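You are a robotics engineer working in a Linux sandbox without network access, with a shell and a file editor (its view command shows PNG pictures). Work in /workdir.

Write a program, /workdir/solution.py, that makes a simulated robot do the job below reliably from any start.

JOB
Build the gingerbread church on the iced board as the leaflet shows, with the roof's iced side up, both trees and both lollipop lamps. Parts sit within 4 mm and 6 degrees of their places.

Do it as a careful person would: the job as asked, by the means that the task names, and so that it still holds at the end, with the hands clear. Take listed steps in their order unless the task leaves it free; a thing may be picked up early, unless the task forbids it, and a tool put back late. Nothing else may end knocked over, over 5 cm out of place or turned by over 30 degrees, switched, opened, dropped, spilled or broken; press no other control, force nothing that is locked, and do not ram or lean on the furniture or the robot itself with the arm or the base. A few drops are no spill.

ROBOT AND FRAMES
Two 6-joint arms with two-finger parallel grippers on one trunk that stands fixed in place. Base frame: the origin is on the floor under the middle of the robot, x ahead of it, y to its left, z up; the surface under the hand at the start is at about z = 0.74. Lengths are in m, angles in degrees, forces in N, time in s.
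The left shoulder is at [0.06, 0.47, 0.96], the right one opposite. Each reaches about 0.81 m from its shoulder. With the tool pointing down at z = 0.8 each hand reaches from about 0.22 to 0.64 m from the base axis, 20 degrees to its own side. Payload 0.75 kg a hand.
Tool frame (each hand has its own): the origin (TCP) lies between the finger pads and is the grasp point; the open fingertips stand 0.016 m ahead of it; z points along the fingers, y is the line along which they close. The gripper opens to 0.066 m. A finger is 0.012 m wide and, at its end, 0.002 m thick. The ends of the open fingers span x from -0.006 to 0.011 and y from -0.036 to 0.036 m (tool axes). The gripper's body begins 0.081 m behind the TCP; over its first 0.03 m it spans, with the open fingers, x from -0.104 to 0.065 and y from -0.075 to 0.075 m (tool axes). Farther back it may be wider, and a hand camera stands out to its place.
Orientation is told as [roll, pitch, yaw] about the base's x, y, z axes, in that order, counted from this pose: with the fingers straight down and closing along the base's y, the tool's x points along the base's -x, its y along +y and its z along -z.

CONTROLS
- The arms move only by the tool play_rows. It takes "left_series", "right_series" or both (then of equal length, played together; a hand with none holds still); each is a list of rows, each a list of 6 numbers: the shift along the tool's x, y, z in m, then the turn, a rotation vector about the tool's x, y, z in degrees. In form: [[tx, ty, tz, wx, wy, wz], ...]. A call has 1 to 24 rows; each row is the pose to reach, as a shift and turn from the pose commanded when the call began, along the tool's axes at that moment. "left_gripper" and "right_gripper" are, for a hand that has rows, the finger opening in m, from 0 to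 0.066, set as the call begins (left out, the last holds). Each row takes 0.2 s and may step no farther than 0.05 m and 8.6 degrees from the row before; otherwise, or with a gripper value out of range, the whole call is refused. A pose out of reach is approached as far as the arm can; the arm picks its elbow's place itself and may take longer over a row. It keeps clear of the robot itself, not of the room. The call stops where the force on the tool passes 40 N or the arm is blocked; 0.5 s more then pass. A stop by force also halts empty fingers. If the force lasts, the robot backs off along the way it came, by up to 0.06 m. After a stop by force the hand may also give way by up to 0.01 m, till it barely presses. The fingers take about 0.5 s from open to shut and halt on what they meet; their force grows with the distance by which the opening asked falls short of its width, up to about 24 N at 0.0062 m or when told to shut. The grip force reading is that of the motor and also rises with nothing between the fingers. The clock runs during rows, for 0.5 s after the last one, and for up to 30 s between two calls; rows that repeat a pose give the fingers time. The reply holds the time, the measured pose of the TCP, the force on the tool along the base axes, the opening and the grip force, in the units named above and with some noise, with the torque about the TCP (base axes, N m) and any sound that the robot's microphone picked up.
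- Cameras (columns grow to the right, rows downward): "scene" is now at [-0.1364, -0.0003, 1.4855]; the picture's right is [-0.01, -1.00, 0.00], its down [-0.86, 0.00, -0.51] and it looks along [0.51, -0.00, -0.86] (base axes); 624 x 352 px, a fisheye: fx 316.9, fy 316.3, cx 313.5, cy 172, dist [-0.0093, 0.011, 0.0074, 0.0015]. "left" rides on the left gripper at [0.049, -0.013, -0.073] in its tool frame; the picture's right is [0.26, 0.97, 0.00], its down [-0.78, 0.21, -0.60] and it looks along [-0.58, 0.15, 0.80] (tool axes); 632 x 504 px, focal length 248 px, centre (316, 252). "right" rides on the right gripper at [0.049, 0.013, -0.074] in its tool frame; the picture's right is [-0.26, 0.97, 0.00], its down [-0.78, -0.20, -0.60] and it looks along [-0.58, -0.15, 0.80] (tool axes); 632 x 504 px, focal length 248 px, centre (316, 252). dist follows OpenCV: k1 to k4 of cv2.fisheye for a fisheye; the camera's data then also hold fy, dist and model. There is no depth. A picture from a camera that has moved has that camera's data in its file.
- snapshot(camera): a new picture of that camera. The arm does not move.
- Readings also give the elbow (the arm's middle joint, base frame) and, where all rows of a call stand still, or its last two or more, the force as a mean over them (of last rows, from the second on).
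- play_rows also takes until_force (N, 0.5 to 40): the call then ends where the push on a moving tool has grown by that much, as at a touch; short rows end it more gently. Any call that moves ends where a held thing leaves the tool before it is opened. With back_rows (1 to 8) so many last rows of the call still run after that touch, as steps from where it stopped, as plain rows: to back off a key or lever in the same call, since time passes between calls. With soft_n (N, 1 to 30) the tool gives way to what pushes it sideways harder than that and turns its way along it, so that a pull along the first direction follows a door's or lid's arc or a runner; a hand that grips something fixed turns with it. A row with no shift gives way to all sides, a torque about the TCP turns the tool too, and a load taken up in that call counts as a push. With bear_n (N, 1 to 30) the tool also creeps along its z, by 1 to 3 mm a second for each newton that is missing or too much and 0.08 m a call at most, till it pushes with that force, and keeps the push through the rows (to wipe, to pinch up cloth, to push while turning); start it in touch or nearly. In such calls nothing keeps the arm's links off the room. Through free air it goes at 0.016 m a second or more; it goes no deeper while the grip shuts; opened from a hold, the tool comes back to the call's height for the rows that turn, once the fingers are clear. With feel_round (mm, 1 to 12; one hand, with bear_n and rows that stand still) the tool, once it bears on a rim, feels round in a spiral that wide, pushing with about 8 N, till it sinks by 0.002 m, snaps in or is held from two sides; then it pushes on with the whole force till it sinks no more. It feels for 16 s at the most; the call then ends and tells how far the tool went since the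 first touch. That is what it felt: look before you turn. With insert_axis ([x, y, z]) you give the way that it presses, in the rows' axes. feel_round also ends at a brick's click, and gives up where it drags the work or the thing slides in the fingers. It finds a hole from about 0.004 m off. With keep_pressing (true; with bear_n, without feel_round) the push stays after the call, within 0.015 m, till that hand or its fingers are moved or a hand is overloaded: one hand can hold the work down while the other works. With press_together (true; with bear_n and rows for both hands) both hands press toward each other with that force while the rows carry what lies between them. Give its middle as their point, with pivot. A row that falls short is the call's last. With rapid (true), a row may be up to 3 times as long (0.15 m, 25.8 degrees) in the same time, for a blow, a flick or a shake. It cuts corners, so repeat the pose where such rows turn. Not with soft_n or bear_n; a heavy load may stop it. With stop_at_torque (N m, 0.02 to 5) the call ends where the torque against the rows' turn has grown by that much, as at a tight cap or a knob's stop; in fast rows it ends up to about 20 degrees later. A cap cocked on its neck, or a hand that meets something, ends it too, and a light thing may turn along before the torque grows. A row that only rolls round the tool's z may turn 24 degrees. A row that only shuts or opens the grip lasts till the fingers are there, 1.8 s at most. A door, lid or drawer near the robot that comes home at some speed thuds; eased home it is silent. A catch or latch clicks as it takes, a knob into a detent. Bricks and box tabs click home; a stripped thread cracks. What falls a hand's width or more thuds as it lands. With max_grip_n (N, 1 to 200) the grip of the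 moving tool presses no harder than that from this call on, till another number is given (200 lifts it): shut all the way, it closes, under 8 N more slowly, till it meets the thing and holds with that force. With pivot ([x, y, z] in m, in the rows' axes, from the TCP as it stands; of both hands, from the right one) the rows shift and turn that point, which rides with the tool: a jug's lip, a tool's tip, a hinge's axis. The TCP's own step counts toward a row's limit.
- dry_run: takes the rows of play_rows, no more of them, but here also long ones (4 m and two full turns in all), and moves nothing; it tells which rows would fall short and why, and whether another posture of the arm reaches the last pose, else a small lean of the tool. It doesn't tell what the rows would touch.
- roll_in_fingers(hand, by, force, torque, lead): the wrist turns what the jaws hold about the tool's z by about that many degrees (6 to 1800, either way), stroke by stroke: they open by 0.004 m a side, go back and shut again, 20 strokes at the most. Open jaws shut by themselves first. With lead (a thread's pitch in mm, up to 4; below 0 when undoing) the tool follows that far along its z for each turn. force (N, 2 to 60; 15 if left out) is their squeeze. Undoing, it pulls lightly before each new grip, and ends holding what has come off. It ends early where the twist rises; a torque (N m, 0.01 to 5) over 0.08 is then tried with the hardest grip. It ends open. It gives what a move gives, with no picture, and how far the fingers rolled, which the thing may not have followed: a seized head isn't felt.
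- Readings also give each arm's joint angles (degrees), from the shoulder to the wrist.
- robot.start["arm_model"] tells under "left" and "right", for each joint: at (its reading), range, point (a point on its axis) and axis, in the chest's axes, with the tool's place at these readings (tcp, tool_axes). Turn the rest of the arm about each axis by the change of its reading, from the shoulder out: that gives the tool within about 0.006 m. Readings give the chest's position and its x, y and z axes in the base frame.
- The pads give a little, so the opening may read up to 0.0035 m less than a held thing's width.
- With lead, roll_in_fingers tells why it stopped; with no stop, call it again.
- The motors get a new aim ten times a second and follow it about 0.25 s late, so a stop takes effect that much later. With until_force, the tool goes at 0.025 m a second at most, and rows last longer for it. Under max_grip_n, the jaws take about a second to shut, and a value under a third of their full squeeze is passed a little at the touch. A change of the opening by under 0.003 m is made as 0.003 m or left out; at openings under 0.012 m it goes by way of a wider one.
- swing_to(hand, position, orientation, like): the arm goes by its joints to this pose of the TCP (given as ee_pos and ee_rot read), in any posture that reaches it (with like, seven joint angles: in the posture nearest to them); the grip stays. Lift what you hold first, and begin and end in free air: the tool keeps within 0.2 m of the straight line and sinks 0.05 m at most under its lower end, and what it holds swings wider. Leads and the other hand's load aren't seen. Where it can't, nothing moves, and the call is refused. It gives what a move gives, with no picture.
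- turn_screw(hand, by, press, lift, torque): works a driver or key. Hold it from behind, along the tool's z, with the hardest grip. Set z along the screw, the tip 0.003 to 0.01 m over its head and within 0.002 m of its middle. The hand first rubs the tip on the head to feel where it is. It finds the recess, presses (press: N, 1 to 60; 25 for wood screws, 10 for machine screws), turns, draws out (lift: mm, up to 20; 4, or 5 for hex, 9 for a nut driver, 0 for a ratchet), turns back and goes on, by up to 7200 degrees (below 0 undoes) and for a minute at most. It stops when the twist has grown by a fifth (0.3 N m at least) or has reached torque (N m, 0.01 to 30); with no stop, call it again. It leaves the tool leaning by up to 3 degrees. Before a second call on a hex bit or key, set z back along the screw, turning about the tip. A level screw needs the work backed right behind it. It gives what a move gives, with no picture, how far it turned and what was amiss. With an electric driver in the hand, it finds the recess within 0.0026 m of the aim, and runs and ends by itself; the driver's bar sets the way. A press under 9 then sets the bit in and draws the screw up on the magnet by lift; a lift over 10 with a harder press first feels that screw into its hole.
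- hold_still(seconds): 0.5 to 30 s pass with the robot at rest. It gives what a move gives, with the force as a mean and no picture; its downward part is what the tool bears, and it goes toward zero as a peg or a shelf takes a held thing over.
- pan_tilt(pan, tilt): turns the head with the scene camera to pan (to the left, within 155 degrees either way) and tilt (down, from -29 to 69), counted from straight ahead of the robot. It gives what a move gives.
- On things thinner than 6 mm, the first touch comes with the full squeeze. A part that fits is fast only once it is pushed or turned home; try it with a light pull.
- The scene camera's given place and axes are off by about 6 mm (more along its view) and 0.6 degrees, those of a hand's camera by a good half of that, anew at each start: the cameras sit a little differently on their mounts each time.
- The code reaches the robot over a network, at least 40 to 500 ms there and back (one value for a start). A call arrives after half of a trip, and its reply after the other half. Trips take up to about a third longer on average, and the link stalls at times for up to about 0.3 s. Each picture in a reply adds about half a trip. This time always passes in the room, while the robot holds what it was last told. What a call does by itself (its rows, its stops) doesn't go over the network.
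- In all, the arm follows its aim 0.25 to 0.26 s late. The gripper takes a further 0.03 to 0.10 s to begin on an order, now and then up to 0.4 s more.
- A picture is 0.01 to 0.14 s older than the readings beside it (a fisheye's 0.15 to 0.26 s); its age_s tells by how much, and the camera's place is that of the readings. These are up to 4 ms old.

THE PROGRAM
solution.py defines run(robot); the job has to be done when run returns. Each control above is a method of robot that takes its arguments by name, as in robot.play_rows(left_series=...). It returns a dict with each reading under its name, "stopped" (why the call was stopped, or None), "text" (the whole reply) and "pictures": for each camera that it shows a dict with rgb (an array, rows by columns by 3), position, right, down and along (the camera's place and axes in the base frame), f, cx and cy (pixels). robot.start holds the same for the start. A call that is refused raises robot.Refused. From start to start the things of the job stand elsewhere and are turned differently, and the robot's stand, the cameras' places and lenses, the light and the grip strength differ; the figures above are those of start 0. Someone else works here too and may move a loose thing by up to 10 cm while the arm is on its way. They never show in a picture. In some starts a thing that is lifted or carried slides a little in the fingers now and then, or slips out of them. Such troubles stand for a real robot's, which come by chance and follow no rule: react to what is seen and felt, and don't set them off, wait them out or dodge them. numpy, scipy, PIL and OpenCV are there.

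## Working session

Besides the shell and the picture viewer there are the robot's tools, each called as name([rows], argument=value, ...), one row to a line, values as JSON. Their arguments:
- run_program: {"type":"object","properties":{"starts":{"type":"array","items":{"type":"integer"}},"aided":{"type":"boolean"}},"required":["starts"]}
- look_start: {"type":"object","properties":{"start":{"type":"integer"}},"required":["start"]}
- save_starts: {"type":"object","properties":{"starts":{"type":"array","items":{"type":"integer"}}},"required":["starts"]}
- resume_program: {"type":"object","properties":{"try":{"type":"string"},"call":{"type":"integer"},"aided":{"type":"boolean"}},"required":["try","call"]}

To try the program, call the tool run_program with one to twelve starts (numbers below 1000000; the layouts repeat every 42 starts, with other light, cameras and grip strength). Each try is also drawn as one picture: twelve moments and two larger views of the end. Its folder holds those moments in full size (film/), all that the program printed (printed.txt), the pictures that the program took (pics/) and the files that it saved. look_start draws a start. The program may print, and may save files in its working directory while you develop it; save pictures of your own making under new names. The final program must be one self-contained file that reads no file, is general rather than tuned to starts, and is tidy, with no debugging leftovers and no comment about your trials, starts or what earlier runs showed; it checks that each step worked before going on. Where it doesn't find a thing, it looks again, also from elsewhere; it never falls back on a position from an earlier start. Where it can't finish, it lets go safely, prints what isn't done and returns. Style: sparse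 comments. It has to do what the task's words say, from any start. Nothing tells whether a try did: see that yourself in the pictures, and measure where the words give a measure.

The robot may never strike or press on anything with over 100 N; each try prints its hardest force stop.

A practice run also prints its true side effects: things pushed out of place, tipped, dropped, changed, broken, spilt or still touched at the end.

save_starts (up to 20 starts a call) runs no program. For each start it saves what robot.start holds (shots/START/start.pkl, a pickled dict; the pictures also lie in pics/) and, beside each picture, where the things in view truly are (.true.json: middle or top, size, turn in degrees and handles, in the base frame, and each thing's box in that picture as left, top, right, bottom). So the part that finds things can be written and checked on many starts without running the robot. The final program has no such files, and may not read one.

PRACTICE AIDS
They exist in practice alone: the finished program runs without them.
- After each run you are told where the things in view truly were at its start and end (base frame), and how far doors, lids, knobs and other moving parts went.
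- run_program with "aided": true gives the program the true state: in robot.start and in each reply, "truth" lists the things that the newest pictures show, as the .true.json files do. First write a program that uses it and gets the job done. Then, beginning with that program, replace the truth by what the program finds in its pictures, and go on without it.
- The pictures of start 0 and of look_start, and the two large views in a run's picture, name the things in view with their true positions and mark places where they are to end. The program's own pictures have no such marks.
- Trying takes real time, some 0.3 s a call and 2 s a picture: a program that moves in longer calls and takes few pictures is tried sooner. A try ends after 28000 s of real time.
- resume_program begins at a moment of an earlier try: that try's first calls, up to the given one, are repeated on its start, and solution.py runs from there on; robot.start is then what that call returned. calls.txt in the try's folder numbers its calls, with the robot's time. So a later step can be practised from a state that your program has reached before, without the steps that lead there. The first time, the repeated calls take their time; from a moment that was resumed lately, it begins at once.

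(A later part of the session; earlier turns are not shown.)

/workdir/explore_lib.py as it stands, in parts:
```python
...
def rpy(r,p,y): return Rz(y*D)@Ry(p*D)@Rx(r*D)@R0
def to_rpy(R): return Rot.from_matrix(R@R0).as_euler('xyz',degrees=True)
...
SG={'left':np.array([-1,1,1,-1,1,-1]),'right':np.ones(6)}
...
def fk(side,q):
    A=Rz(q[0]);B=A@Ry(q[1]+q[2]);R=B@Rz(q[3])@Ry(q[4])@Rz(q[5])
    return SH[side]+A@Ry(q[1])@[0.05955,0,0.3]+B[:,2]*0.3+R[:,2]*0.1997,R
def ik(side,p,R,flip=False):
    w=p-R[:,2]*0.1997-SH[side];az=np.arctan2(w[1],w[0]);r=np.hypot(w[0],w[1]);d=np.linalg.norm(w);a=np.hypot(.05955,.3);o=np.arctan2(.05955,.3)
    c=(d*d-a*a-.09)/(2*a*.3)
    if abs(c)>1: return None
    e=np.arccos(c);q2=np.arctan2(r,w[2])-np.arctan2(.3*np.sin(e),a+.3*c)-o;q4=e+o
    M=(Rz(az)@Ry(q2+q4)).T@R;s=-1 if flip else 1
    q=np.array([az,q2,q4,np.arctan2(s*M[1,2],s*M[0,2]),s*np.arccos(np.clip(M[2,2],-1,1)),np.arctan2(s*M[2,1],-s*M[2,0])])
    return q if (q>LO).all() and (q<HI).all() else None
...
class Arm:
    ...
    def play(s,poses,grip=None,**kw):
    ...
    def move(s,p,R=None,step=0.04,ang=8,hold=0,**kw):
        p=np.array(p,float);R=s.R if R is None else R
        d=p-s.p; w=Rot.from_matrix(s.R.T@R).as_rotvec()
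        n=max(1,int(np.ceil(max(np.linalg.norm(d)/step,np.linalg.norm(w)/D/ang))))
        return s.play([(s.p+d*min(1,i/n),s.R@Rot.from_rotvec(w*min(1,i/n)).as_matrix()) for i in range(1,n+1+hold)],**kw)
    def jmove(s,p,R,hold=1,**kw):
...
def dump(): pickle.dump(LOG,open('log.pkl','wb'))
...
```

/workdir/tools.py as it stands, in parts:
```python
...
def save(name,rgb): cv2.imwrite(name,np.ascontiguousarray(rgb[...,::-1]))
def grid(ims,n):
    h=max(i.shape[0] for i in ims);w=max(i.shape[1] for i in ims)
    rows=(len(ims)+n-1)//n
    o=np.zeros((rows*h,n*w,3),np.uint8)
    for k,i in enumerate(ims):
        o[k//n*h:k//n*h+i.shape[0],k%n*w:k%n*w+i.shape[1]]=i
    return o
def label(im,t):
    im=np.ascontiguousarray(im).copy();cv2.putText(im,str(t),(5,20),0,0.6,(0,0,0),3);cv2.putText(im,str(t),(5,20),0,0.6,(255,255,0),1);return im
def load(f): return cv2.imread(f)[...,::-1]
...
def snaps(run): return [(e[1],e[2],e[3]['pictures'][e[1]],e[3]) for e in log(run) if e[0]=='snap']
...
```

```bash
cd /workdir; python3 -c "
import pickle,glob,numpy as np
from explore_lib import *
np.set_printoptions(suppress=True,linewidth=200,precision=2)
o=pickle.load(open(sorted(glob.glob('runs/*/out.pkl'))[-1],'rb'));q0=o[0][2]
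for t,c,q,m,f,tq,j in o:
    J=np.array(j)[[0,1,3,4,5,6]]*SG['left']
    print(t,' '.join('%.1f'%x for x in (fk('left',q)[0]-fk('left',m)[0])*1000),'|',' '.join('%.2f'%x for x in (q-m)/D))
"
```

```text
swing 1.9 0.1 2.0 | 0.13 -0.16 -0.09 0.12 -0.24 -0.13
zero 1.6 0.0 3.6 | 0.09 -0.32 -0.20 0.11 0.02 -0.14
zero 1.7 -0.1 3.8 | 0.09 -0.31 -0.25 0.11 0.07 -0.13
zero 1.7 -0.2 4.0 | 0.08 -0.31 -0.28 0.11 0.11 -0.14
zero 1.8 -0.3 4.1 | 0.06 -0.35 -0.24 0.16 0.00 -0.19
zero 2.2 -0.3 4.2 | 0.14 -0.32 -0.30 0.02 -0.01 -0.02
j4 3.0 -1.2 6.1 | 0.12 -0.51 -0.35 0.04 -0.23 -0.03
j4 3.0 -1.1 6.2 | 0.10 -0.52 -0.35 0.09 -0.20 -0.09
j4 2.7 -0.8 6.1 | 0.11 -0.53 -0.34 0.09 -0.11 -0.07
j4 2.5 -0.7 6.1 | 0.10 -0.53 -0.36 0.09 0.02 -0.08
j4 2.3 -0.6 6.2 | 0.10 -0.51 -0.40 0.09 0.15 -0.08
j4 2.4 -0.4 6.4 | 0.08 -0.58 -0.33 0.19 0.06 -0.16
j4 2.1 -0.3 6.4 | 0.07 -0.58 -0.36 0.19 0.18 -0.17
j4 1.9 -0.1 6.4 | 0.07 -0.59 -0.37 0.19 0.30 -0.17
j4 1.7 0.1 6.4 | 0.07 -0.57 -0.41 0.18 0.43 -0.17
j4 1.9 -0.3 6.3 | 0.07 -0.52 -0.46 0.11 0.39 -0.12
j4 2.4 -0.5 7.1 | 0.07 -0.54 -0.58 0.20 0.45 -0.17
j4 2.8 -0.9 7.3 | 0.04 -0.57 -0.55 0.23 0.23 -0.22
j4 2.5 -0.7 7.2 | 0.04 -0.57 -0.55 0.23 0.33 -0.22
j4 2.9 -1.3 7.4 | 0.01 -0.59 -0.52 0.27 0.11 -0.28
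j4 2.6 -1.1 7.3 | -0.00 -0.58 -0.53 0.27 0.21 -0.29
j4 2.4 -0.9 7.3 | -0.00 -0.59 -0.54 0.27 0.33 -0.28
j4 3.1 -1.3 7.4 | 0.07 -0.59 -0.53 0.16 0.07 -0.16
j4 2.9 -1.0 7.4 | 0.07 -0.59 -0.53 0.16 0.17 -0.16
j4 2.9 -1.7 7.3 | 0.06 -0.59 -0.50 0.03 -0.02 -0.09
j4 2.5 -2.0 7.2 | 0.03 -0.59 -0.51 -0.08 0.05 -0.05
j0 5.0 0.6 7.2 | 0.42 -0.53 -0.58 0.14 0.02 0.04
j0 4.9 -0.2 7.5 | 0.43 -0.63 -0.46 -0.10 -0.29 0.14
j0 5.0 0.1 7.5 | 0.47 -0.65 -0.44 -0.10 -0.29 0.13
j0 5.2 0.5 7.5 | 0.53 -0.62 -0.49 -0.15 -0.18 0.18
j0 4.6 0.0 7.3 | 0.44 -0.64 -0.43 -0.16 -0.23 0.24
j0 4.7 0.3 7.3 | 0.48 -0.65 -0.41 -0.16 -0.24 0.23
j0 4.6 -0.0 7.3 | 0.44 -0.62 -0.46 -0.16 -0.22 0.23
j0 4.7 0.1 7.3 | 0.45 -0.63 -0.45 -0.15 -0.22 0.19
j0 4.8 0.3 7.2 | 0.48 -0.62 -0.43 -0.14 -0.24 0.16
j0 4.2 -0.2 7.4 | 0.38 -0.67 -0.41 -0.16 -0.23 0.23
j0 4.4 0.1 7.4 | 0.43 -0.68 -0.39 -0.16 -0.23 0.22
j0 4.3 0.2 7.4 | 0.43 -0.70 -0.36 -0.14 -0.23 0.17
j0 3.6 -0.6 7.3 | 0.26 -0.64 -0.44 -0.07 -0.08 0.11
j0 3.8 -0.4 7.3 | 0.30 -0.63 -0.46 -0.07 -0.07 0.10
j0 3.7 -0.2 7.3 | 0.30 -0.66 -0.40 -0.08 -0.10 0.16
j0 3.9 -0.0 7.4 | 0.34 -0.66 -0.43 -0.08 -0.07 0.15
j0 4.0 -0.1 7.6 | 0.34 -0.65 -0.49 -0.07 -0.02 0.09
j0 4.2 0.1 7.7 | 0.38 -0.65 -0.51 -0.07 0.00 0.08
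j0 3.8 -0.4 7.5 | 0.27 -0.64 -0.48 -0.04 -0.02 -0.09
j0 3.7 0.0 7.5 | 0.32 -0.64 -0.49 -0.08 0.09 -0.06
j0 3.8 0.2 7.5 | 0.36 -0.65 -0.48 -0.10 0.07 0.04
j0 3.5 -0.3 7.6 | 0.28 -0.64 -0.52 -0.10 0.10 0.01
j0 3.5 -0.2 7.6 | 0.28 -0.66 -0.50 -0.09 0.10 -0.05
j0 3.6 -0.2 7.7 | 0.30 -0.65 -0.52 -0.10 0.12 0.03
j0 3.5 0.0 7.7 | 0.31 -0.68 -0.48 -0.09 0.11 -0.02
j1 4.0 -0.8 5.2 | 0.26 -0.32 -0.50 -0.06 -0.20 -0.09
j1 3.9 -0.7 5.2 | 0.28 -0.27 -0.58 -0.11 -0.03 -0.03
j1 3.8 -0.7 4.9 | 0.26 -0.27 -0.50 -0.06 -0.14 -0.08
j1 3.7 -0.8 4.5 | 0.25 -0.23 -0.49 -0.08 -0.15 0.01
j1 3.6 -0.3 4.5 | 0.25 -0.20 -0.56 -0.02 0.06 -0.01
j1 3.5 -0.4 4.2 | 0.23 -0.20 -0.50 0.03 -0.04 -0.07
j1 4.1 -1.0 5.6 | 0.26 -0.34 -0.55 -0.08 -0.15 0.04
j1 4.1 -1.0 5.4 | 0.26 -0.30 -0.57 -0.08 -0.12 0.05
j1 3.9 -0.9 5.1 | 0.25 -0.27 -0.55 -0.08 -0.12 0.04
j1 3.3 -0.5 4.7 | 0.21 -0.27 -0.48 -0.01 -0.00 -0.04
j1 3.4 -0.6 4.4 | 0.22 -0.21 -0.52 -0.03 0.01 0.08
j1 3.1 -0.6 5.0 | 0.19 -0.26 -0.58 -0.02 0.19 -0.04
j1 3.0 -0.4 4.7 | 0.20 -0.25 -0.54 -0.04 0.18 0.08
j1 3.0 -0.5 4.4 | 0.19 -0.20 -0.57 -0.04 0.20 0.07
j1 3.1 -0.4 4.5 | 0.22 -0.18 -0.64 -0.05 0.29 0.12
j1 3.1 -0.5 4.3 | 0.21 -0.12 -0.66 -0.05 0.31 0.11
j1 3.1 -0.4 4.0 | 0.19 -0.13 -0.58 -0.00 0.20 0.06
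j1 3.0 -0.5 3.7 | 0.18 -0.08 -0.61 0.00 0.23 0.05
j1 2.9 -0.7 4.4 | 0.14 -0.17 -0.62 0.02 0.28 0.11
j1 3.0 -0.7 4.4 | 0.20 -0.16 -0.64 -0.11 0.30 0.25
j1 2.7 -0.6 4.2 | 0.17 -0.20 -0.54 -0.05 0.19 0.18
j1 3.3 -2.2 6.5 | 0.13 -0.44 -0.59 -0.26 -0.05 0.08
j1 3.1 -2.2 6.1 | 0.12 -0.40 -0.57 -0.25 -0.06 0.07
j1 3.1 -2.1 5.7 | 0.17 -0.37 -0.54 -0.38 -0.11 0.19
j1 3.1 -2.1 5.3 | 0.17 -0.32 -0.54 -0.38 -0.11 0.19
all3 4.1 -1.0 6.4 | 0.26 -0.60 -0.31 -0.07 -0.47 0.16
all3 3.3 0.2 5.6 | 0.30 -0.69 -0.03 -0.02 -0.49 0.22
all3 1.8 1.6 3.2 | 0.30 -0.45 0.06 0.03 -0.11 0.36
all3 1.4 2.4 2.0 | 0.34 -0.44 0.29 0.11 -0.29 0.49
all3 1.3 2.5 2.2 | 0.36 -0.47 0.27 0.06 -0.20 0.61
all3 2.5 1.8 2.3 | 0.33 -0.32 0.04 0.19 -0.23 0.66
all3 1.7 2.1 1.8 | 0.29 -0.40 0.29 0.21 -0.40 0.33
all3 1.7 2.1 2.7 | 0.28 -0.50 0.23 0.27 -0.26 0.44
```

```bash
cd /workdir; cat > rect.py <<'EOF'
from tools import *;from explore_lib import *
np.set_printoptions(suppress=True,linewidth=200,precision=2)
S=snaps('006_start35')[:45];T,X=pickle.load(open('tmp/sfm_006_start35.pkl','rb'))
Rw=Rot.from_rotvec(np.array([-0.25,-0.19,-0.05])*D).as_matrix();c0=np.array([0.4,0.1,0.75]);tw=np.array([3.51,-2.43,-3.5])/1000;sc=1-6.24e-3
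f=lambda x:(x-c0)@Rw.T*sc+c0+tw
T=[(Rw@R,f(C)) for R,C in T];X=f(X)
m=(np.abs(X[:,2]-0.74)<0.004)&(X[:,0]>0.15)&(X[:,0]<1)&(np.abs(X[:,1])<0.7)
for it in range(5):
    A=np.c_[X[:,:2]-c0[:2],np.ones(len(X))];w=np.linalg.lstsq(A[m],X[m,2],rcond=None)[0];m&=np.abs(A@w-X[:,2])<0.002
Rp=Rot.from_rotvec([-w[1],w[0],0]).as_matrix();g=lambda x:(x-np.r_[c0[:2],w[2]])@Rp.T+np.r_[c0[:2],0.74]
T=[(Rp@R,g(C)) for R,C in T];X=g(X)
def rect(i,o,a,b,ur,vr,ppm=8,step=10):
    o,a,b=map(np.array,(o,a,b));u=np.arange(ur[0]*ppm,ur[1]*ppm)/ppm;v=np.arange(vr[1]*ppm,vr[0]*ppm,-1)/ppm
    P=o+(u[None,:,None]*a+v[:,None,None]*b)/1000;y=(P-T[i][1])@T[i][0];p=S[i][2]
    im=cv2.remap(p['rgb'],(y[...,0]/y[...,2]*p['f']+p['cx']-.5).astype('f'),(y[...,1]/y[...,2]*p['f']+p['cy']-.5).astype('f'),cv2.INTER_CUBIC)
    im=(255*(im/255.)**0.7).astype(np.uint8)
    for x in range(-200,200,step):
        for z in range(-200,200,step):
            cv2.drawMarker(im,(int((x-ur[0])*ppm),int((vr[1]-z)*ppm)),(0,255,255),cv2.MARKER_CROSS,5 if (x%50 or z%50) else 15)
    return label(im,i)
if __name__=='__main__':
    print(w,m.sum());k=(X[:,0]>0.15)&(X[:,0]<.6)&(np.abs(X[:,1])<0.7);h,e=np.histogram(X[k,2],np.arange(0.735,0.765,0.001));print(dict(zip(e.round(3).tolist(),h.tolist())))
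    save('tmp/a.png',grid([rect(12,[0.46,0.327,0.748],[1,0,0],[0,0,1],(-75,75),(-5,75),6),rect(14,[0.46,0.327,0.748],[1,0,0],[0,0,1],(-75,75),(-5,75),6)],2))
    save('tmp/b.png',grid([rect(15,[0.46,0.533,0.748],[-1,0,0],[0,0,1],(-70,70),(-5,120),7),rect(16,[0.46,0.533,0.748],[-1,0,0],[0,0,1],(-70,70),(-5,120),7)],2))
EOF
python3 rect.py
```

```text
[0.   0.   0.74] 21
{0.735: 1, 0.736: 1, 0.737: 5, 0.738: 4, 0.739: 3, 0.74: 5, 0.741: 3, 0.742: 10, 0.743: 11, 0.744: 4, 0.745: 14, 0.746: 15, 0.747: 25, 0.748: 37, 0.749: 37, 0.75: 41, 0.751: 42, 0.752: 28, 0.753: 28, 0.754: 20, 0.755: 34, 0.756: 40, 0.757: 37, 0.758: 26, 0.759: 28, 0.76: 25, 0.761: 30, 0.762: 22, 0.763: 32, 0.764: 26}
```

View /workdir/tmp/a.png

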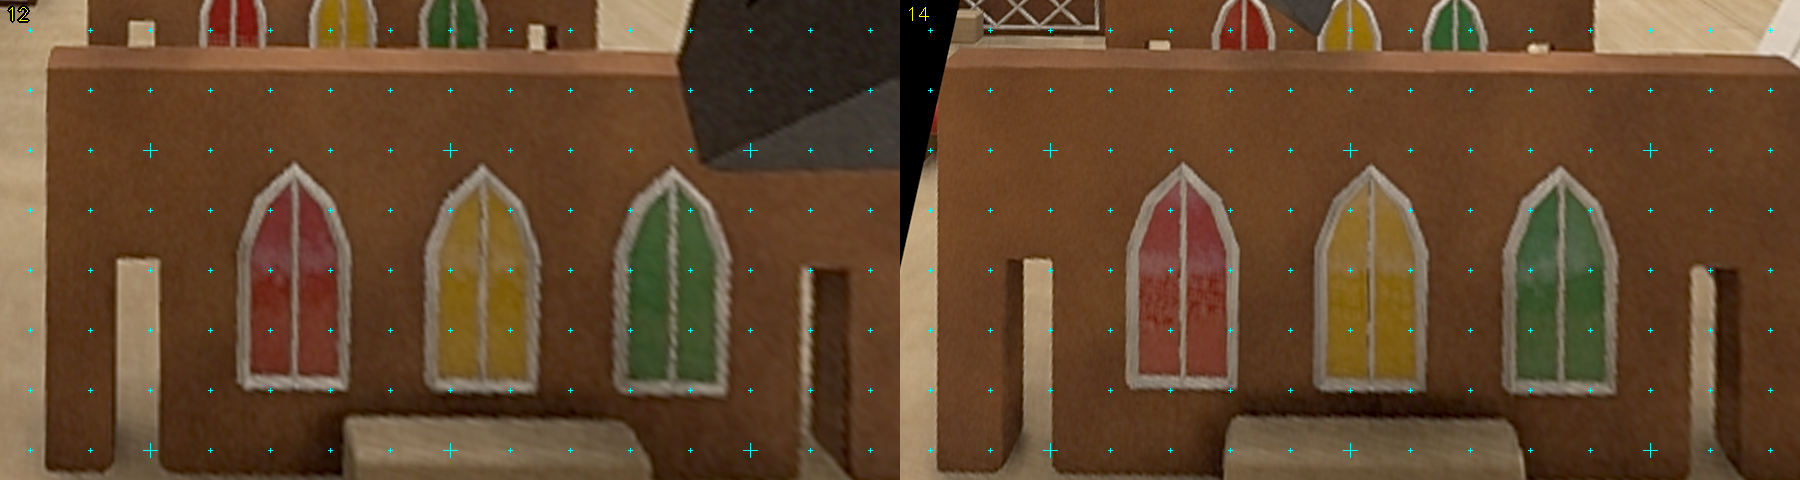

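View /workdir/tmp/b.png

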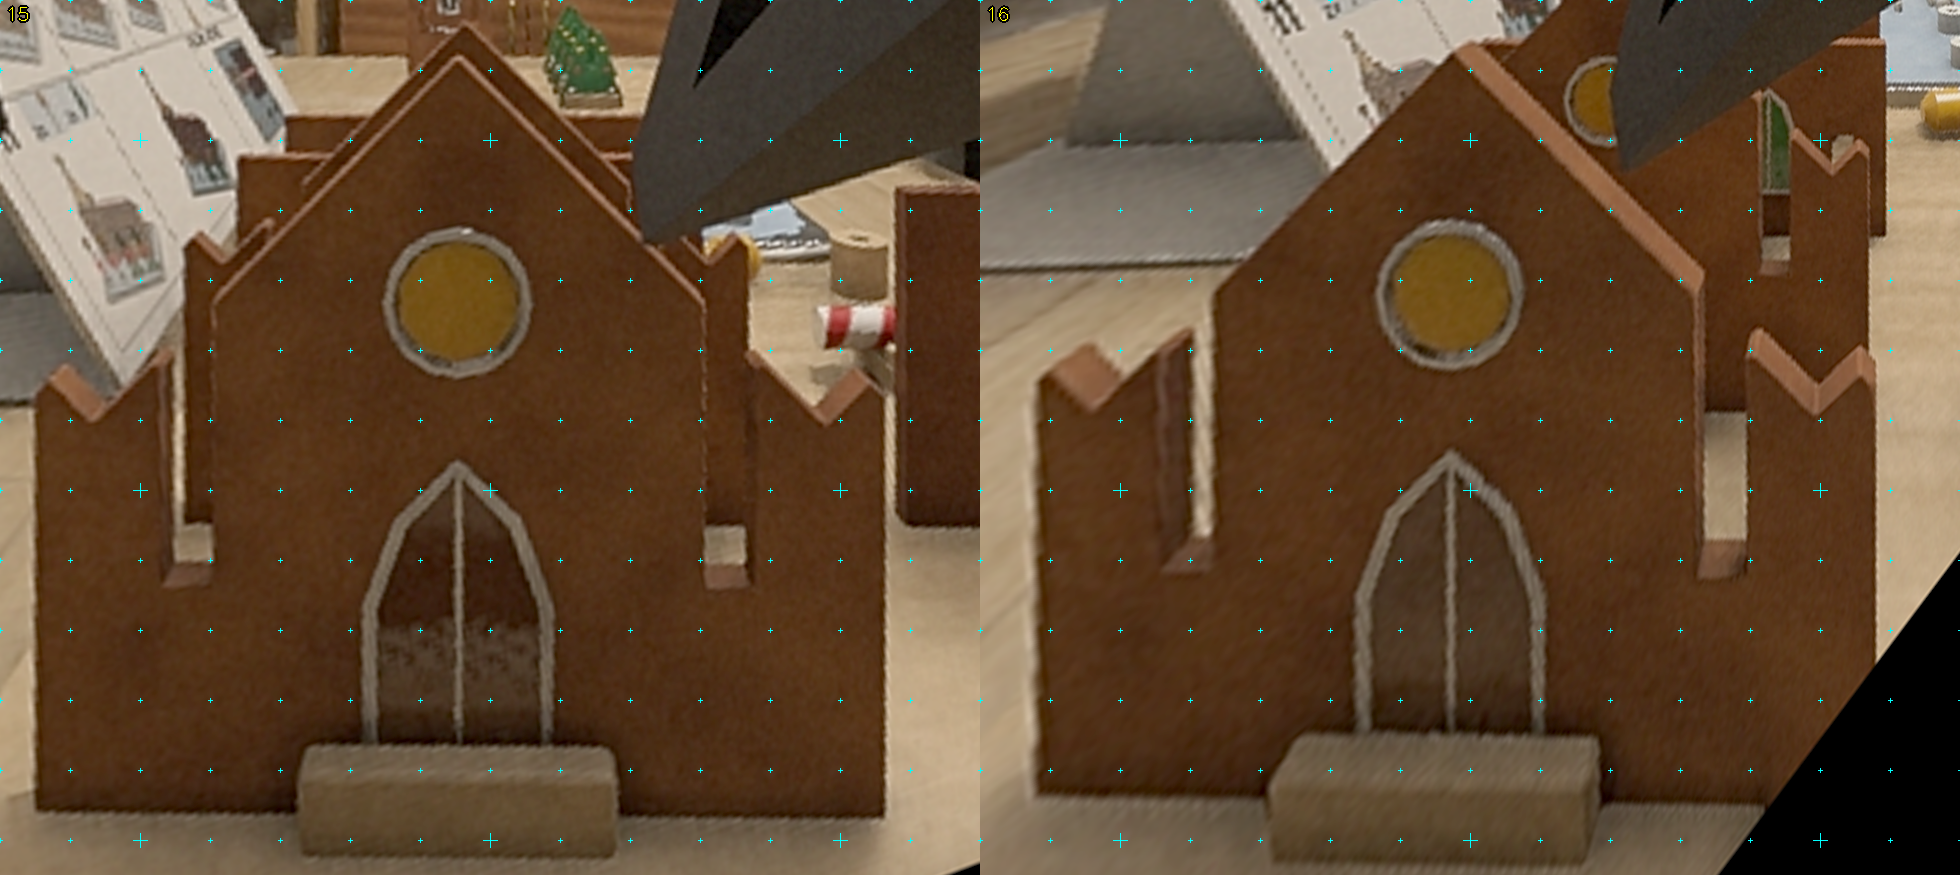

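```bash
cd /workdir; python3 -c "
import pickle,glob,numpy as np
from explore_lib import *
o=pickle.load(open(sorted(glob.glob('runs/*/out.pkl'))[-1],'rb'));q0=o[0][2]
J0=np.array(o[0][6])[[0,1,3,4,5,6]]*SG['left'];p0,R0_=fk('left',o[0][3])
for t,c,q,m,f,tq,j in o[:44]:
    J=np.array(j)[[0,1,3,4,5,6]]*SG['left'];p,R=fk('left',m)
    print(t,c,' '.join('%.1f'%x for x in J-J0),'|',' '.join('%.1f'%x for x in (p-p0)*1000),'|',' '.join('%.1f'%x for x in to_rpy(R)))
"
```

```text
swing 2.5 0.0 0.0 0.0 0.0 0.0 0.0 | 0.0 0.0 0.0 | 0.1 -14.5 -20.2
zero 3.3 0.0 0.1 0.1 0.0 -0.3 0.0 | 0.3 0.1 -1.6 | 0.1 -14.5 -20.2
zero 4.1 0.0 0.1 0.1 0.0 -0.3 0.0 | 0.2 0.2 -1.8 | 0.1 -14.5 -20.2
zero 4.9 0.0 0.2 0.1 0.0 -0.3 0.0 | 0.2 0.3 -2.0 | 0.1 -14.5 -20.2
zero 5.7 0.0 0.2 0.1 0.0 -0.3 0.0 | 0.1 0.4 -2.1 | 0.1 -14.4 -20.2
zero 6.5 0.0 0.2 0.1 0.0 -0.3 0.0 | -0.3 0.4 -2.2 | 0.2 -14.4 -20.2
j4 7.3 0.0 0.3 0.2 0.0 0.3 0.0 | -2.1 2.2 -4.4 | 0.5 -13.6 -20.2
j4 8.1 0.0 0.3 0.2 0.0 0.4 0.0 | -2.3 2.4 -4.6 | 0.5 -13.5 -20.2
j4 8.9 0.0 0.4 0.2 0.0 0.4 0.0 | -2.3 2.3 -4.6 | 0.5 -13.5 -20.2
j4 9.7 0.0 0.4 0.2 -0.1 0.4 0.0 | -2.3 2.4 -4.7 | 0.5 -13.5 -20.2
j4 10.5 0.0 0.4 0.2 -0.1 0.4 0.0 | -2.4 2.5 -4.8 | 0.5 -13.5 -20.2
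j4 11.3 0.0 0.4 0.2 -0.1 0.5 0.0 | -2.7 2.6 -5.1 | 0.5 -13.3 -20.2
j4 12.1 0.0 0.4 0.2 -0.1 0.5 0.0 | -2.7 2.7 -5.2 | 0.5 -13.3 -20.2
j4 12.9 0.0 0.4 0.2 -0.1 0.5 0.0 | -2.7 2.7 -5.3 | 0.5 -13.3 -20.2
j4 13.7 0.0 0.4 0.3 -0.1 0.5 0.0 | -2.8 2.8 -5.4 | 0.5 -13.3 -20.2
j4 14.5 0.0 0.4 0.3 -0.1 0.6 0.0 | -3.2 3.4 -5.3 | 0.6 -13.2 -20.2
j4 15.4 0.0 0.4 0.4 -0.1 0.6 0.0 | -4.0 3.8 -6.2 | 0.6 -13.0 -20.2
j4 16.2 0.0 0.4 0.4 -0.1 1.0 0.0 | -4.6 4.5 -6.5 | 0.7 -12.7 -20.2
j4 17.0 0.0 0.4 0.4 -0.1 1.0 0.0 | -4.6 4.5 -6.5 | 0.7 -12.7 -20.2
j4 17.8 0.0 0.4 0.4 -0.1 1.3 0.1 | -5.2 5.3 -6.7 | 0.8 -12.4 -20.2
j4 18.6 0.1 0.4 0.4 -0.1 1.3 0.1 | -5.2 5.4 -6.7 | 0.8 -12.4 -20.2
j4 19.4 0.1 0.4 0.4 -0.1 1.3 0.1 | -5.2 5.4 -6.8 | 0.8 -12.4 -20.2
j4 20.2 0.1 0.4 0.4 -0.1 1.6 0.1 | -6.2 6.0 -7.0 | 1.0 -12.1 -20.2
j4 21.0 0.1 0.4 0.4 -0.1 1.7 0.1 | -6.2 6.0 -7.0 | 1.0 -12.1 -20.2
j4 21.8 0.1 0.4 0.4 0.0 1.8 0.1 | -6.5 6.9 -7.0 | 1.2 -11.9 -20.2
j4 22.6 0.1 0.4 0.4 0.2 1.9 -0.1 | -6.3 7.4 -7.0 | 1.3 -11.9 -20.2
j0 23.4 0.1 0.4 0.4 -0.1 2.0 -0.1 | -7.2 7.0 -7.0 | 1.1 -11.8 -20.0
j0 24.2 0.1 0.4 0.4 0.2 2.3 -0.3 | -6.9 8.1 -7.3 | 1.4 -11.6 -20.0
j0 25.0 0.1 0.4 0.3 0.2 2.3 -0.3 | -6.8 8.1 -7.3 | 1.4 -11.6 -20.0
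j0 25.8 0.1 0.4 0.3 0.2 2.2 -0.3 | -6.7 8.0 -7.3 | 1.4 -11.7 -20.0
j0 26.6 0.2 0.4 0.3 0.2 2.2 -0.3 | -5.9 8.8 -7.1 | 1.4 -11.7 -19.8
j0 27.4 0.2 0.5 0.3 0.2 2.2 -0.3 | -5.8 8.8 -7.1 | 1.4 -11.7 -19.8
j0 28.1 0.3 0.5 0.3 0.2 2.2 -0.3 | -5.5 9.5 -7.1 | 1.4 -11.7 -19.7
j0 28.9 0.4 0.5 0.3 0.2 2.2 -0.3 | -5.3 9.7 -7.1 | 1.4 -11.7 -19.7
j0 29.7 0.4 0.5 0.3 0.2 2.2 -0.3 | -5.2 9.8 -7.0 | 1.4 -11.7 -19.7
j0 30.6 0.5 0.5 0.3 0.2 2.2 -0.3 | -4.4 10.6 -7.2 | 1.4 -11.7 -19.5
j0 31.4 0.5 0.5 0.3 0.2 2.2 -0.3 | -4.3 10.6 -7.2 | 1.4 -11.7 -19.5
j0 32.1 0.6 0.5 0.3 0.2 2.2 -0.3 | -4.0 10.8 -7.2 | 1.4 -11.7 -19.5
j0 32.9 0.7 0.5 0.3 0.2 2.1 -0.3 | -3.1 11.9 -7.1 | 1.3 -11.8 -19.3
j0 33.7 0.8 0.5 0.3 0.2 2.1 -0.3 | -3.1 12.0 -7.1 | 1.3 -11.8 -19.3
j0 34.5 0.8 0.5 0.3 0.2 2.1 -0.3 | -2.7 12.2 -7.1 | 1.3 -11.8 -19.2
j0 35.3 0.8 0.5 0.3 0.2 2.1 -0.3 | -2.7 12.3 -7.2 | 1.3 -11.8 -19.2
j0 36.1 0.9 0.5 0.3 0.2 2.1 -0.3 | -2.6 12.7 -7.4 | 1.3 -11.8 -19.2
j0 36.9 0.9 0.5 0.3 0.2 2.1 -0.3 | -2.6 12.8 -7.5 | 1.3 -11.8 -19.2
```

```bash
cd /workdir; cat > exp.py <<'EOF'
def run(robot):
    L=Arm(robot,'left');out=[]
    L.jmove([0.42,0.2,0.95],rpy(0,-15,-20),hold=1)
    L.p=np.array([0.42,0.2,0.92]);L.R=rpy(0,-15,-20)
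    r=robot.swing_to(hand='left',position=[0.42,0.2,0.92],orientation=[0,-15,-20])
    p0,R=L.p.copy(),L.R.copy()
    def rec(tag,r):
        out.append((tag,r['clock'],L.p.copy(),L.R.copy(),r))
    for i in range(12): rec('tiny',L.play([(p0+[0.0003*(i%2),0,0],R)]))
    for i in range(8): rec('zero',L.play([(L.p,R)]))
    for i in range(5):
        for d in ([.015,0,0],[.015,.015,.015],[0,0,0]): rec('loop',L.move(p0+d,step=0.005,hold=1))
    for i in range(20): rec('z',L.play([(L.p-[0,0,0.001],R)]))
    for i in range(4):
        L.move(p0);rec('zlong',L.move(p0-[0,0,0.02],step=0.001))
    pickle.dump(out,open('out.pkl','wb'))
EOF
cat explore_lib.py exp.py > solution.py
```

```text
(no output)
```

run_program(starts=[3], aided=true)

```text
start 3: the program ran to its end; ended at 84 s after 65 calls; force stops 0; side effects: none; picture: runs/010_start3/film.png
truly, at the start (base frame, m): iced cake board middle [0.405, 0.03, 0.751], turned -90.0 degrees; gingerbread gable middle [0.46, 0.43, 0.804], turned 0.0 degrees; nave wall middle [0.46, 0.296, 0.781], turned 0.0 degrees; roof panel middle [0.29, 0.43, 0.785], turned 0.0 degrees; tower wall middle [0.506, -0.162, 0.81], turned 5.0 degrees; tower wall middle [0.517, -0.296, 0.81], turned 5.0 degrees; cookie tree half middle [0.391, -0.172, 0.779], turned 5.0 degrees; cookie tree half middle [0.402, -0.306, 0.785], turned 5.0 degrees; lollipop middle [0.267, 0.218, 0.757], turned -19.0 degrees; gingerbread gable middle [0.46, 0.364, 0.804], turned 0.0 degrees; nave wall middle [0.46, 0.23, 0.781], turned 0.0 degrees; roof panel middle [0.29, 0.364, 0.785], turned 0.0 degrees; tower wall middle [0.511, -0.228, 0.81], turned 5.0 degrees; tower wall middle [0.523, -0.362, 0.81], turned 5.0 degrees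; cookie tree half middle [0.397, -0.238, 0.779], turned 5.0 degrees; cookie tree half middle [0.408, -0.371, 0.785], turned 5.0 degrees
truly, at the end (base frame, m): iced cake board middle [0.405, 0.03, 0.751], turned -90.0 degrees; gingerbread gable middle [0.46, 0.43, 0.804], turned 0.0 degrees; nave wall middle [0.46, 0.296, 0.781], turned 0.0 degrees; roof panel middle [0.29, 0.43, 0.785], turned 0.0 degrees; tower wall middle [0.506, -0.162, 0.81], turned 5.0 degrees; tower wall middle [0.517, -0.296, 0.81], turned 5.0 degrees; cookie tree half middle [0.391, -0.172, 0.779], turned 5.0 degrees; cookie tree half middle [0.402, -0.306, 0.785], turned 5.0 degrees; lollipop middle [0.267, 0.218, 0.757], turned -19.0 degrees; gingerbread gable middle [0.46, 0.364, 0.804], turned 0.0 degrees; nave wall middle [0.46, 0.23, 0.781], turned 0.0 degrees; roof panel middle [0.29, 0.364, 0.785], turned 0.0 degrees; tower wall middle [0.511, -0.228, 0.81], turned 5.0 degrees; tower wall middle [0.523, -0.362, 0.81], turned 5.0 degrees; cookie tree half middle [0.397, -0.238, 0.779], turned 5.0 degrees; cookie tree half middle [0.408, -0.371, 0.785], turned 5.0 degrees
```

```bash
cd /workdir; python3 -c "
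import pickle,glob,numpy as np
from explore_lib import *
o=pickle.load(open(sorted(glob.glob('runs/*/out.pkl'))[-1],'rb'))
J0=np.array(o[0][4]['left_joint angles'])[[0,1,3,4,5,6]]*SG['left']
for t,c,p,R,r in o:
    J=np.array(r['left_joint angles'])[[0,1,3,4,5,6]]*SG['left']
    print(t,' '.join('%.1f'%x for x in J-ik('left',p,R)/D),'|',' '.join('%.1f'%x for x in (r['left_ee_pos']-p)*1000),'|',' '.join('%.1f'%x for x in r['left_ee_rot']-to_rpy(R)))
"
```

```text
tiny -0.1 0.3 0.1 -0.4 0.0 0.4 | -2.2 -0.9 -3.3 | -0.0 0.6 -0.3
tiny -0.1 0.3 0.2 -0.4 0.0 0.4 | -2.4 -0.6 -3.9 | -0.0 0.6 -0.3
tiny -0.1 0.4 0.2 -0.4 0.0 0.4 | -2.2 -0.5 -4.1 | -0.0 0.6 -0.3
tiny -0.1 0.3 0.3 -0.4 0.0 0.4 | -2.6 -0.3 -4.5 | -0.0 0.7 -0.3
tiny -0.1 0.4 0.2 -0.4 0.0 0.4 | -2.3 -0.2 -4.7 | -0.0 0.7 -0.3
tiny -0.1 0.3 0.3 -0.3 0.0 0.4 | -2.6 -0.2 -4.8 | -0.0 0.7 -0.3
tiny -0.1 0.5 0.2 -0.3 0.0 0.4 | -2.3 -0.1 -5.0 | -0.0 0.8 -0.3
tiny -0.1 0.4 0.3 -0.3 0.0 0.4 | -2.6 0.1 -5.1 | -0.0 0.8 -0.3
tiny -0.1 0.5 0.2 -0.3 0.0 0.4 | -2.4 0.2 -5.2 | -0.0 0.8 -0.3
tiny -0.1 0.4 0.4 -0.3 0.0 0.4 | -2.7 0.2 -5.3 | -0.0 0.8 -0.3
tiny -0.1 0.5 0.3 -0.3 0.0 0.4 | -2.4 0.3 -5.4 | 0.1 0.8 -0.3
tiny -0.1 0.4 0.4 -0.3 0.0 0.4 | -2.7 0.4 -5.5 | 0.1 0.8 -0.3
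zero -0.1 0.4 0.4 -0.3 0.0 0.4 | -2.8 0.5 -5.6 | 0.1 0.8 -0.2
zero -0.1 0.4 0.4 -0.3 0.0 0.4 | -2.8 0.6 -5.7 | 0.1 0.9 -0.2
zero -0.1 0.4 0.4 -0.3 0.0 0.4 | -2.8 0.6 -5.8 | 0.1 0.9 -0.2
zero -0.1 0.4 0.4 -0.3 0.0 0.4 | -2.8 0.7 -5.9 | 0.1 0.9 -0.2
zero -0.0 0.4 0.4 -0.3 0.0 0.4 | -2.8 0.8 -6.0 | 0.1 0.9 -0.2
zero -0.0 0.4 0.4 -0.3 0.0 0.4 | -2.8 0.8 -6.0 | 0.1 0.9 -0.2
zero -0.0 0.4 0.4 -0.3 0.0 0.4 | -2.9 0.9 -6.1 | 0.1 0.9 -0.2
zero -0.0 0.4 0.5 -0.3 0.0 0.4 | -2.9 1.0 -6.2 | 0.1 0.9 -0.2
loop -0.3 0.2 1.2 -0.1 0.0 0.0 | -6.9 2.2 -8.6 | 0.3 1.3 -0.3
loop -0.3 1.5 0.4 -0.1 -0.1 -0.0 | -3.8 -0.4 -14.5 | 0.5 1.8 -0.3
loop 0.4 0.9 0.0 -0.4 0.1 0.8 | 0.6 2.5 -7.4 | 0.2 1.1 -0.2
loop -0.4 0.3 1.1 -0.1 0.0 -0.1 | -6.7 1.3 -8.7 | 0.3 1.3 -0.3
loop -0.4 1.7 0.3 -0.1 0.0 -0.0 | -3.9 -0.7 -15.5 | 0.5 2.0 -0.4
loop 0.3 1.1 0.1 -0.4 0.0 0.7 | -0.1 2.5 -9.4 | 0.3 1.3 -0.2
loop -0.3 0.4 1.0 -0.1 0.0 -0.1 | -6.3 1.4 -9.2 | 0.3 1.3 -0.3
loop -0.3 1.6 0.2 -0.1 -0.1 -0.0 | -3.0 -0.9 -13.7 | 0.4 1.7 -0.3
loop 0.4 0.9 0.0 -0.4 0.1 0.7 | 0.0 2.5 -7.9 | 0.2 1.1 -0.2
loop -0.3 0.5 1.0 -0.1 -0.1 -0.1 | -6.1 1.4 -9.2 | 0.3 1.3 -0.3
loop -0.2 1.6 0.3 -0.1 -0.1 0.1 | -2.3 -0.1 -14.3 | 0.4 1.7 -0.3
loop 0.5 1.0 0.0 -0.4 0.1 0.9 | 0.4 3.3 -8.5 | 0.3 1.2 -0.2
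loop -0.2 0.4 1.2 -0.1 -0.1 0.1 | -6.2 2.2 -9.2 | 0.3 1.3 -0.3
loop -0.3 1.4 0.4 -0.1 -0.1 0.1 | -3.3 -0.3 -13.4 | 0.4 1.6 -0.3
loop 0.5 0.8 0.0 -0.4 0.1 0.8 | 0.6 2.9 -6.6 | 0.2 1.0 -0.1
z 0.4 0.7 0.1 -0.3 0.1 0.7 | -0.2 2.6 -6.6 | 0.2 1.0 -0.1
z 0.4 0.6 0.0 -0.3 0.2 0.7 | 0.0 2.4 -5.7 | 0.2 0.9 -0.1
z 0.4 0.5 0.1 -0.3 0.1 0.7 | -0.3 2.7 -5.4 | 0.1 0.8 -0.1
z 0.3 0.5 0.1 -0.4 0.0 0.7 | -0.2 2.5 -5.1 | 0.1 0.8 -0.1
z 0.3 0.4 0.3 -0.4 0.0 0.7 | -0.6 2.7 -5.1 | 0.1 0.8 -0.1
z 0.3 0.3 0.2 -0.4 0.1 0.6 | -0.4 2.6 -4.2 | 0.1 0.7 -0.1
z 0.3 0.3 0.3 -0.3 0.1 0.7 | -0.6 2.8 -4.0 | 0.1 0.7 -0.1
z 0.3 0.3 0.2 -0.3 0.0 0.7 | -0.3 2.2 -4.0 | 0.1 0.6 -0.1
z 0.3 0.4 0.4 -0.3 -0.1 0.6 | -0.6 2.6 -4.6 | -0.0 0.6 -0.1
z 0.3 0.3 0.4 -0.4 -0.0 0.6 | -0.6 2.6 -4.2 | -0.0 0.6 -0.2
z 0.3 0.2 0.3 -0.4 0.0 0.7 | -0.7 2.7 -3.4 | -0.0 0.6 -0.2
z 0.3 0.4 0.2 -0.4 0.0 0.7 | -0.3 2.5 -4.5 | 0.1 0.7 -0.2
z 0.3 0.4 0.1 -0.4 -0.0 0.7 | 0.1 2.1 -3.9 | -0.0 0.6 -0.2
z 0.3 0.4 0.2 -0.3 -0.0 0.7 | -0.3 2.1 -4.6 | 0.1 0.6 -0.2
z 0.3 0.4 0.4 -0.3 -0.2 0.7 | -0.4 2.4 -4.9 | 0.1 0.6 -0.2
z 0.3 0.3 0.4 -0.4 -0.1 0.7 | -0.7 2.5 -4.4 | 0.1 0.6 -0.2
z 0.3 0.3 0.5 -0.4 -0.1 0.6 | -0.9 2.3 -4.5 | 0.1 0.6 -0.2
z 0.3 0.3 0.5 -0.3 -0.3 0.6 | -1.0 2.5 -4.6 | -0.0 0.5 -0.2
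z 0.3 0.2 0.4 -0.3 -0.1 0.7 | -1.1 2.6 -3.8 | 0.1 0.6 -0.2
z 0.3 0.3 0.3 -0.3 -0.1 0.5 | -1.0 2.4 -4.2 | 0.1 0.6 -0.1
zlong 0.2 0.2 0.4 -0.3 -0.2 0.5 | -1.0 2.2 -4.2 | -0.0 0.5 -0.1
zlong 0.2 0.3 0.2 -0.3 0.1 0.5 | -0.8 1.7 -4.1 | -0.0 0.6 -0.1
zlong 0.2 0.4 0.3 -0.3 -0.1 0.7 | -1.1 2.0 -4.9 | 0.1 0.6 -0.3
zlong 0.2 0.2 0.3 -0.3 -0.0 0.7 | -1.2 1.6 -3.4 | -0.0 0.5 -0.3
```

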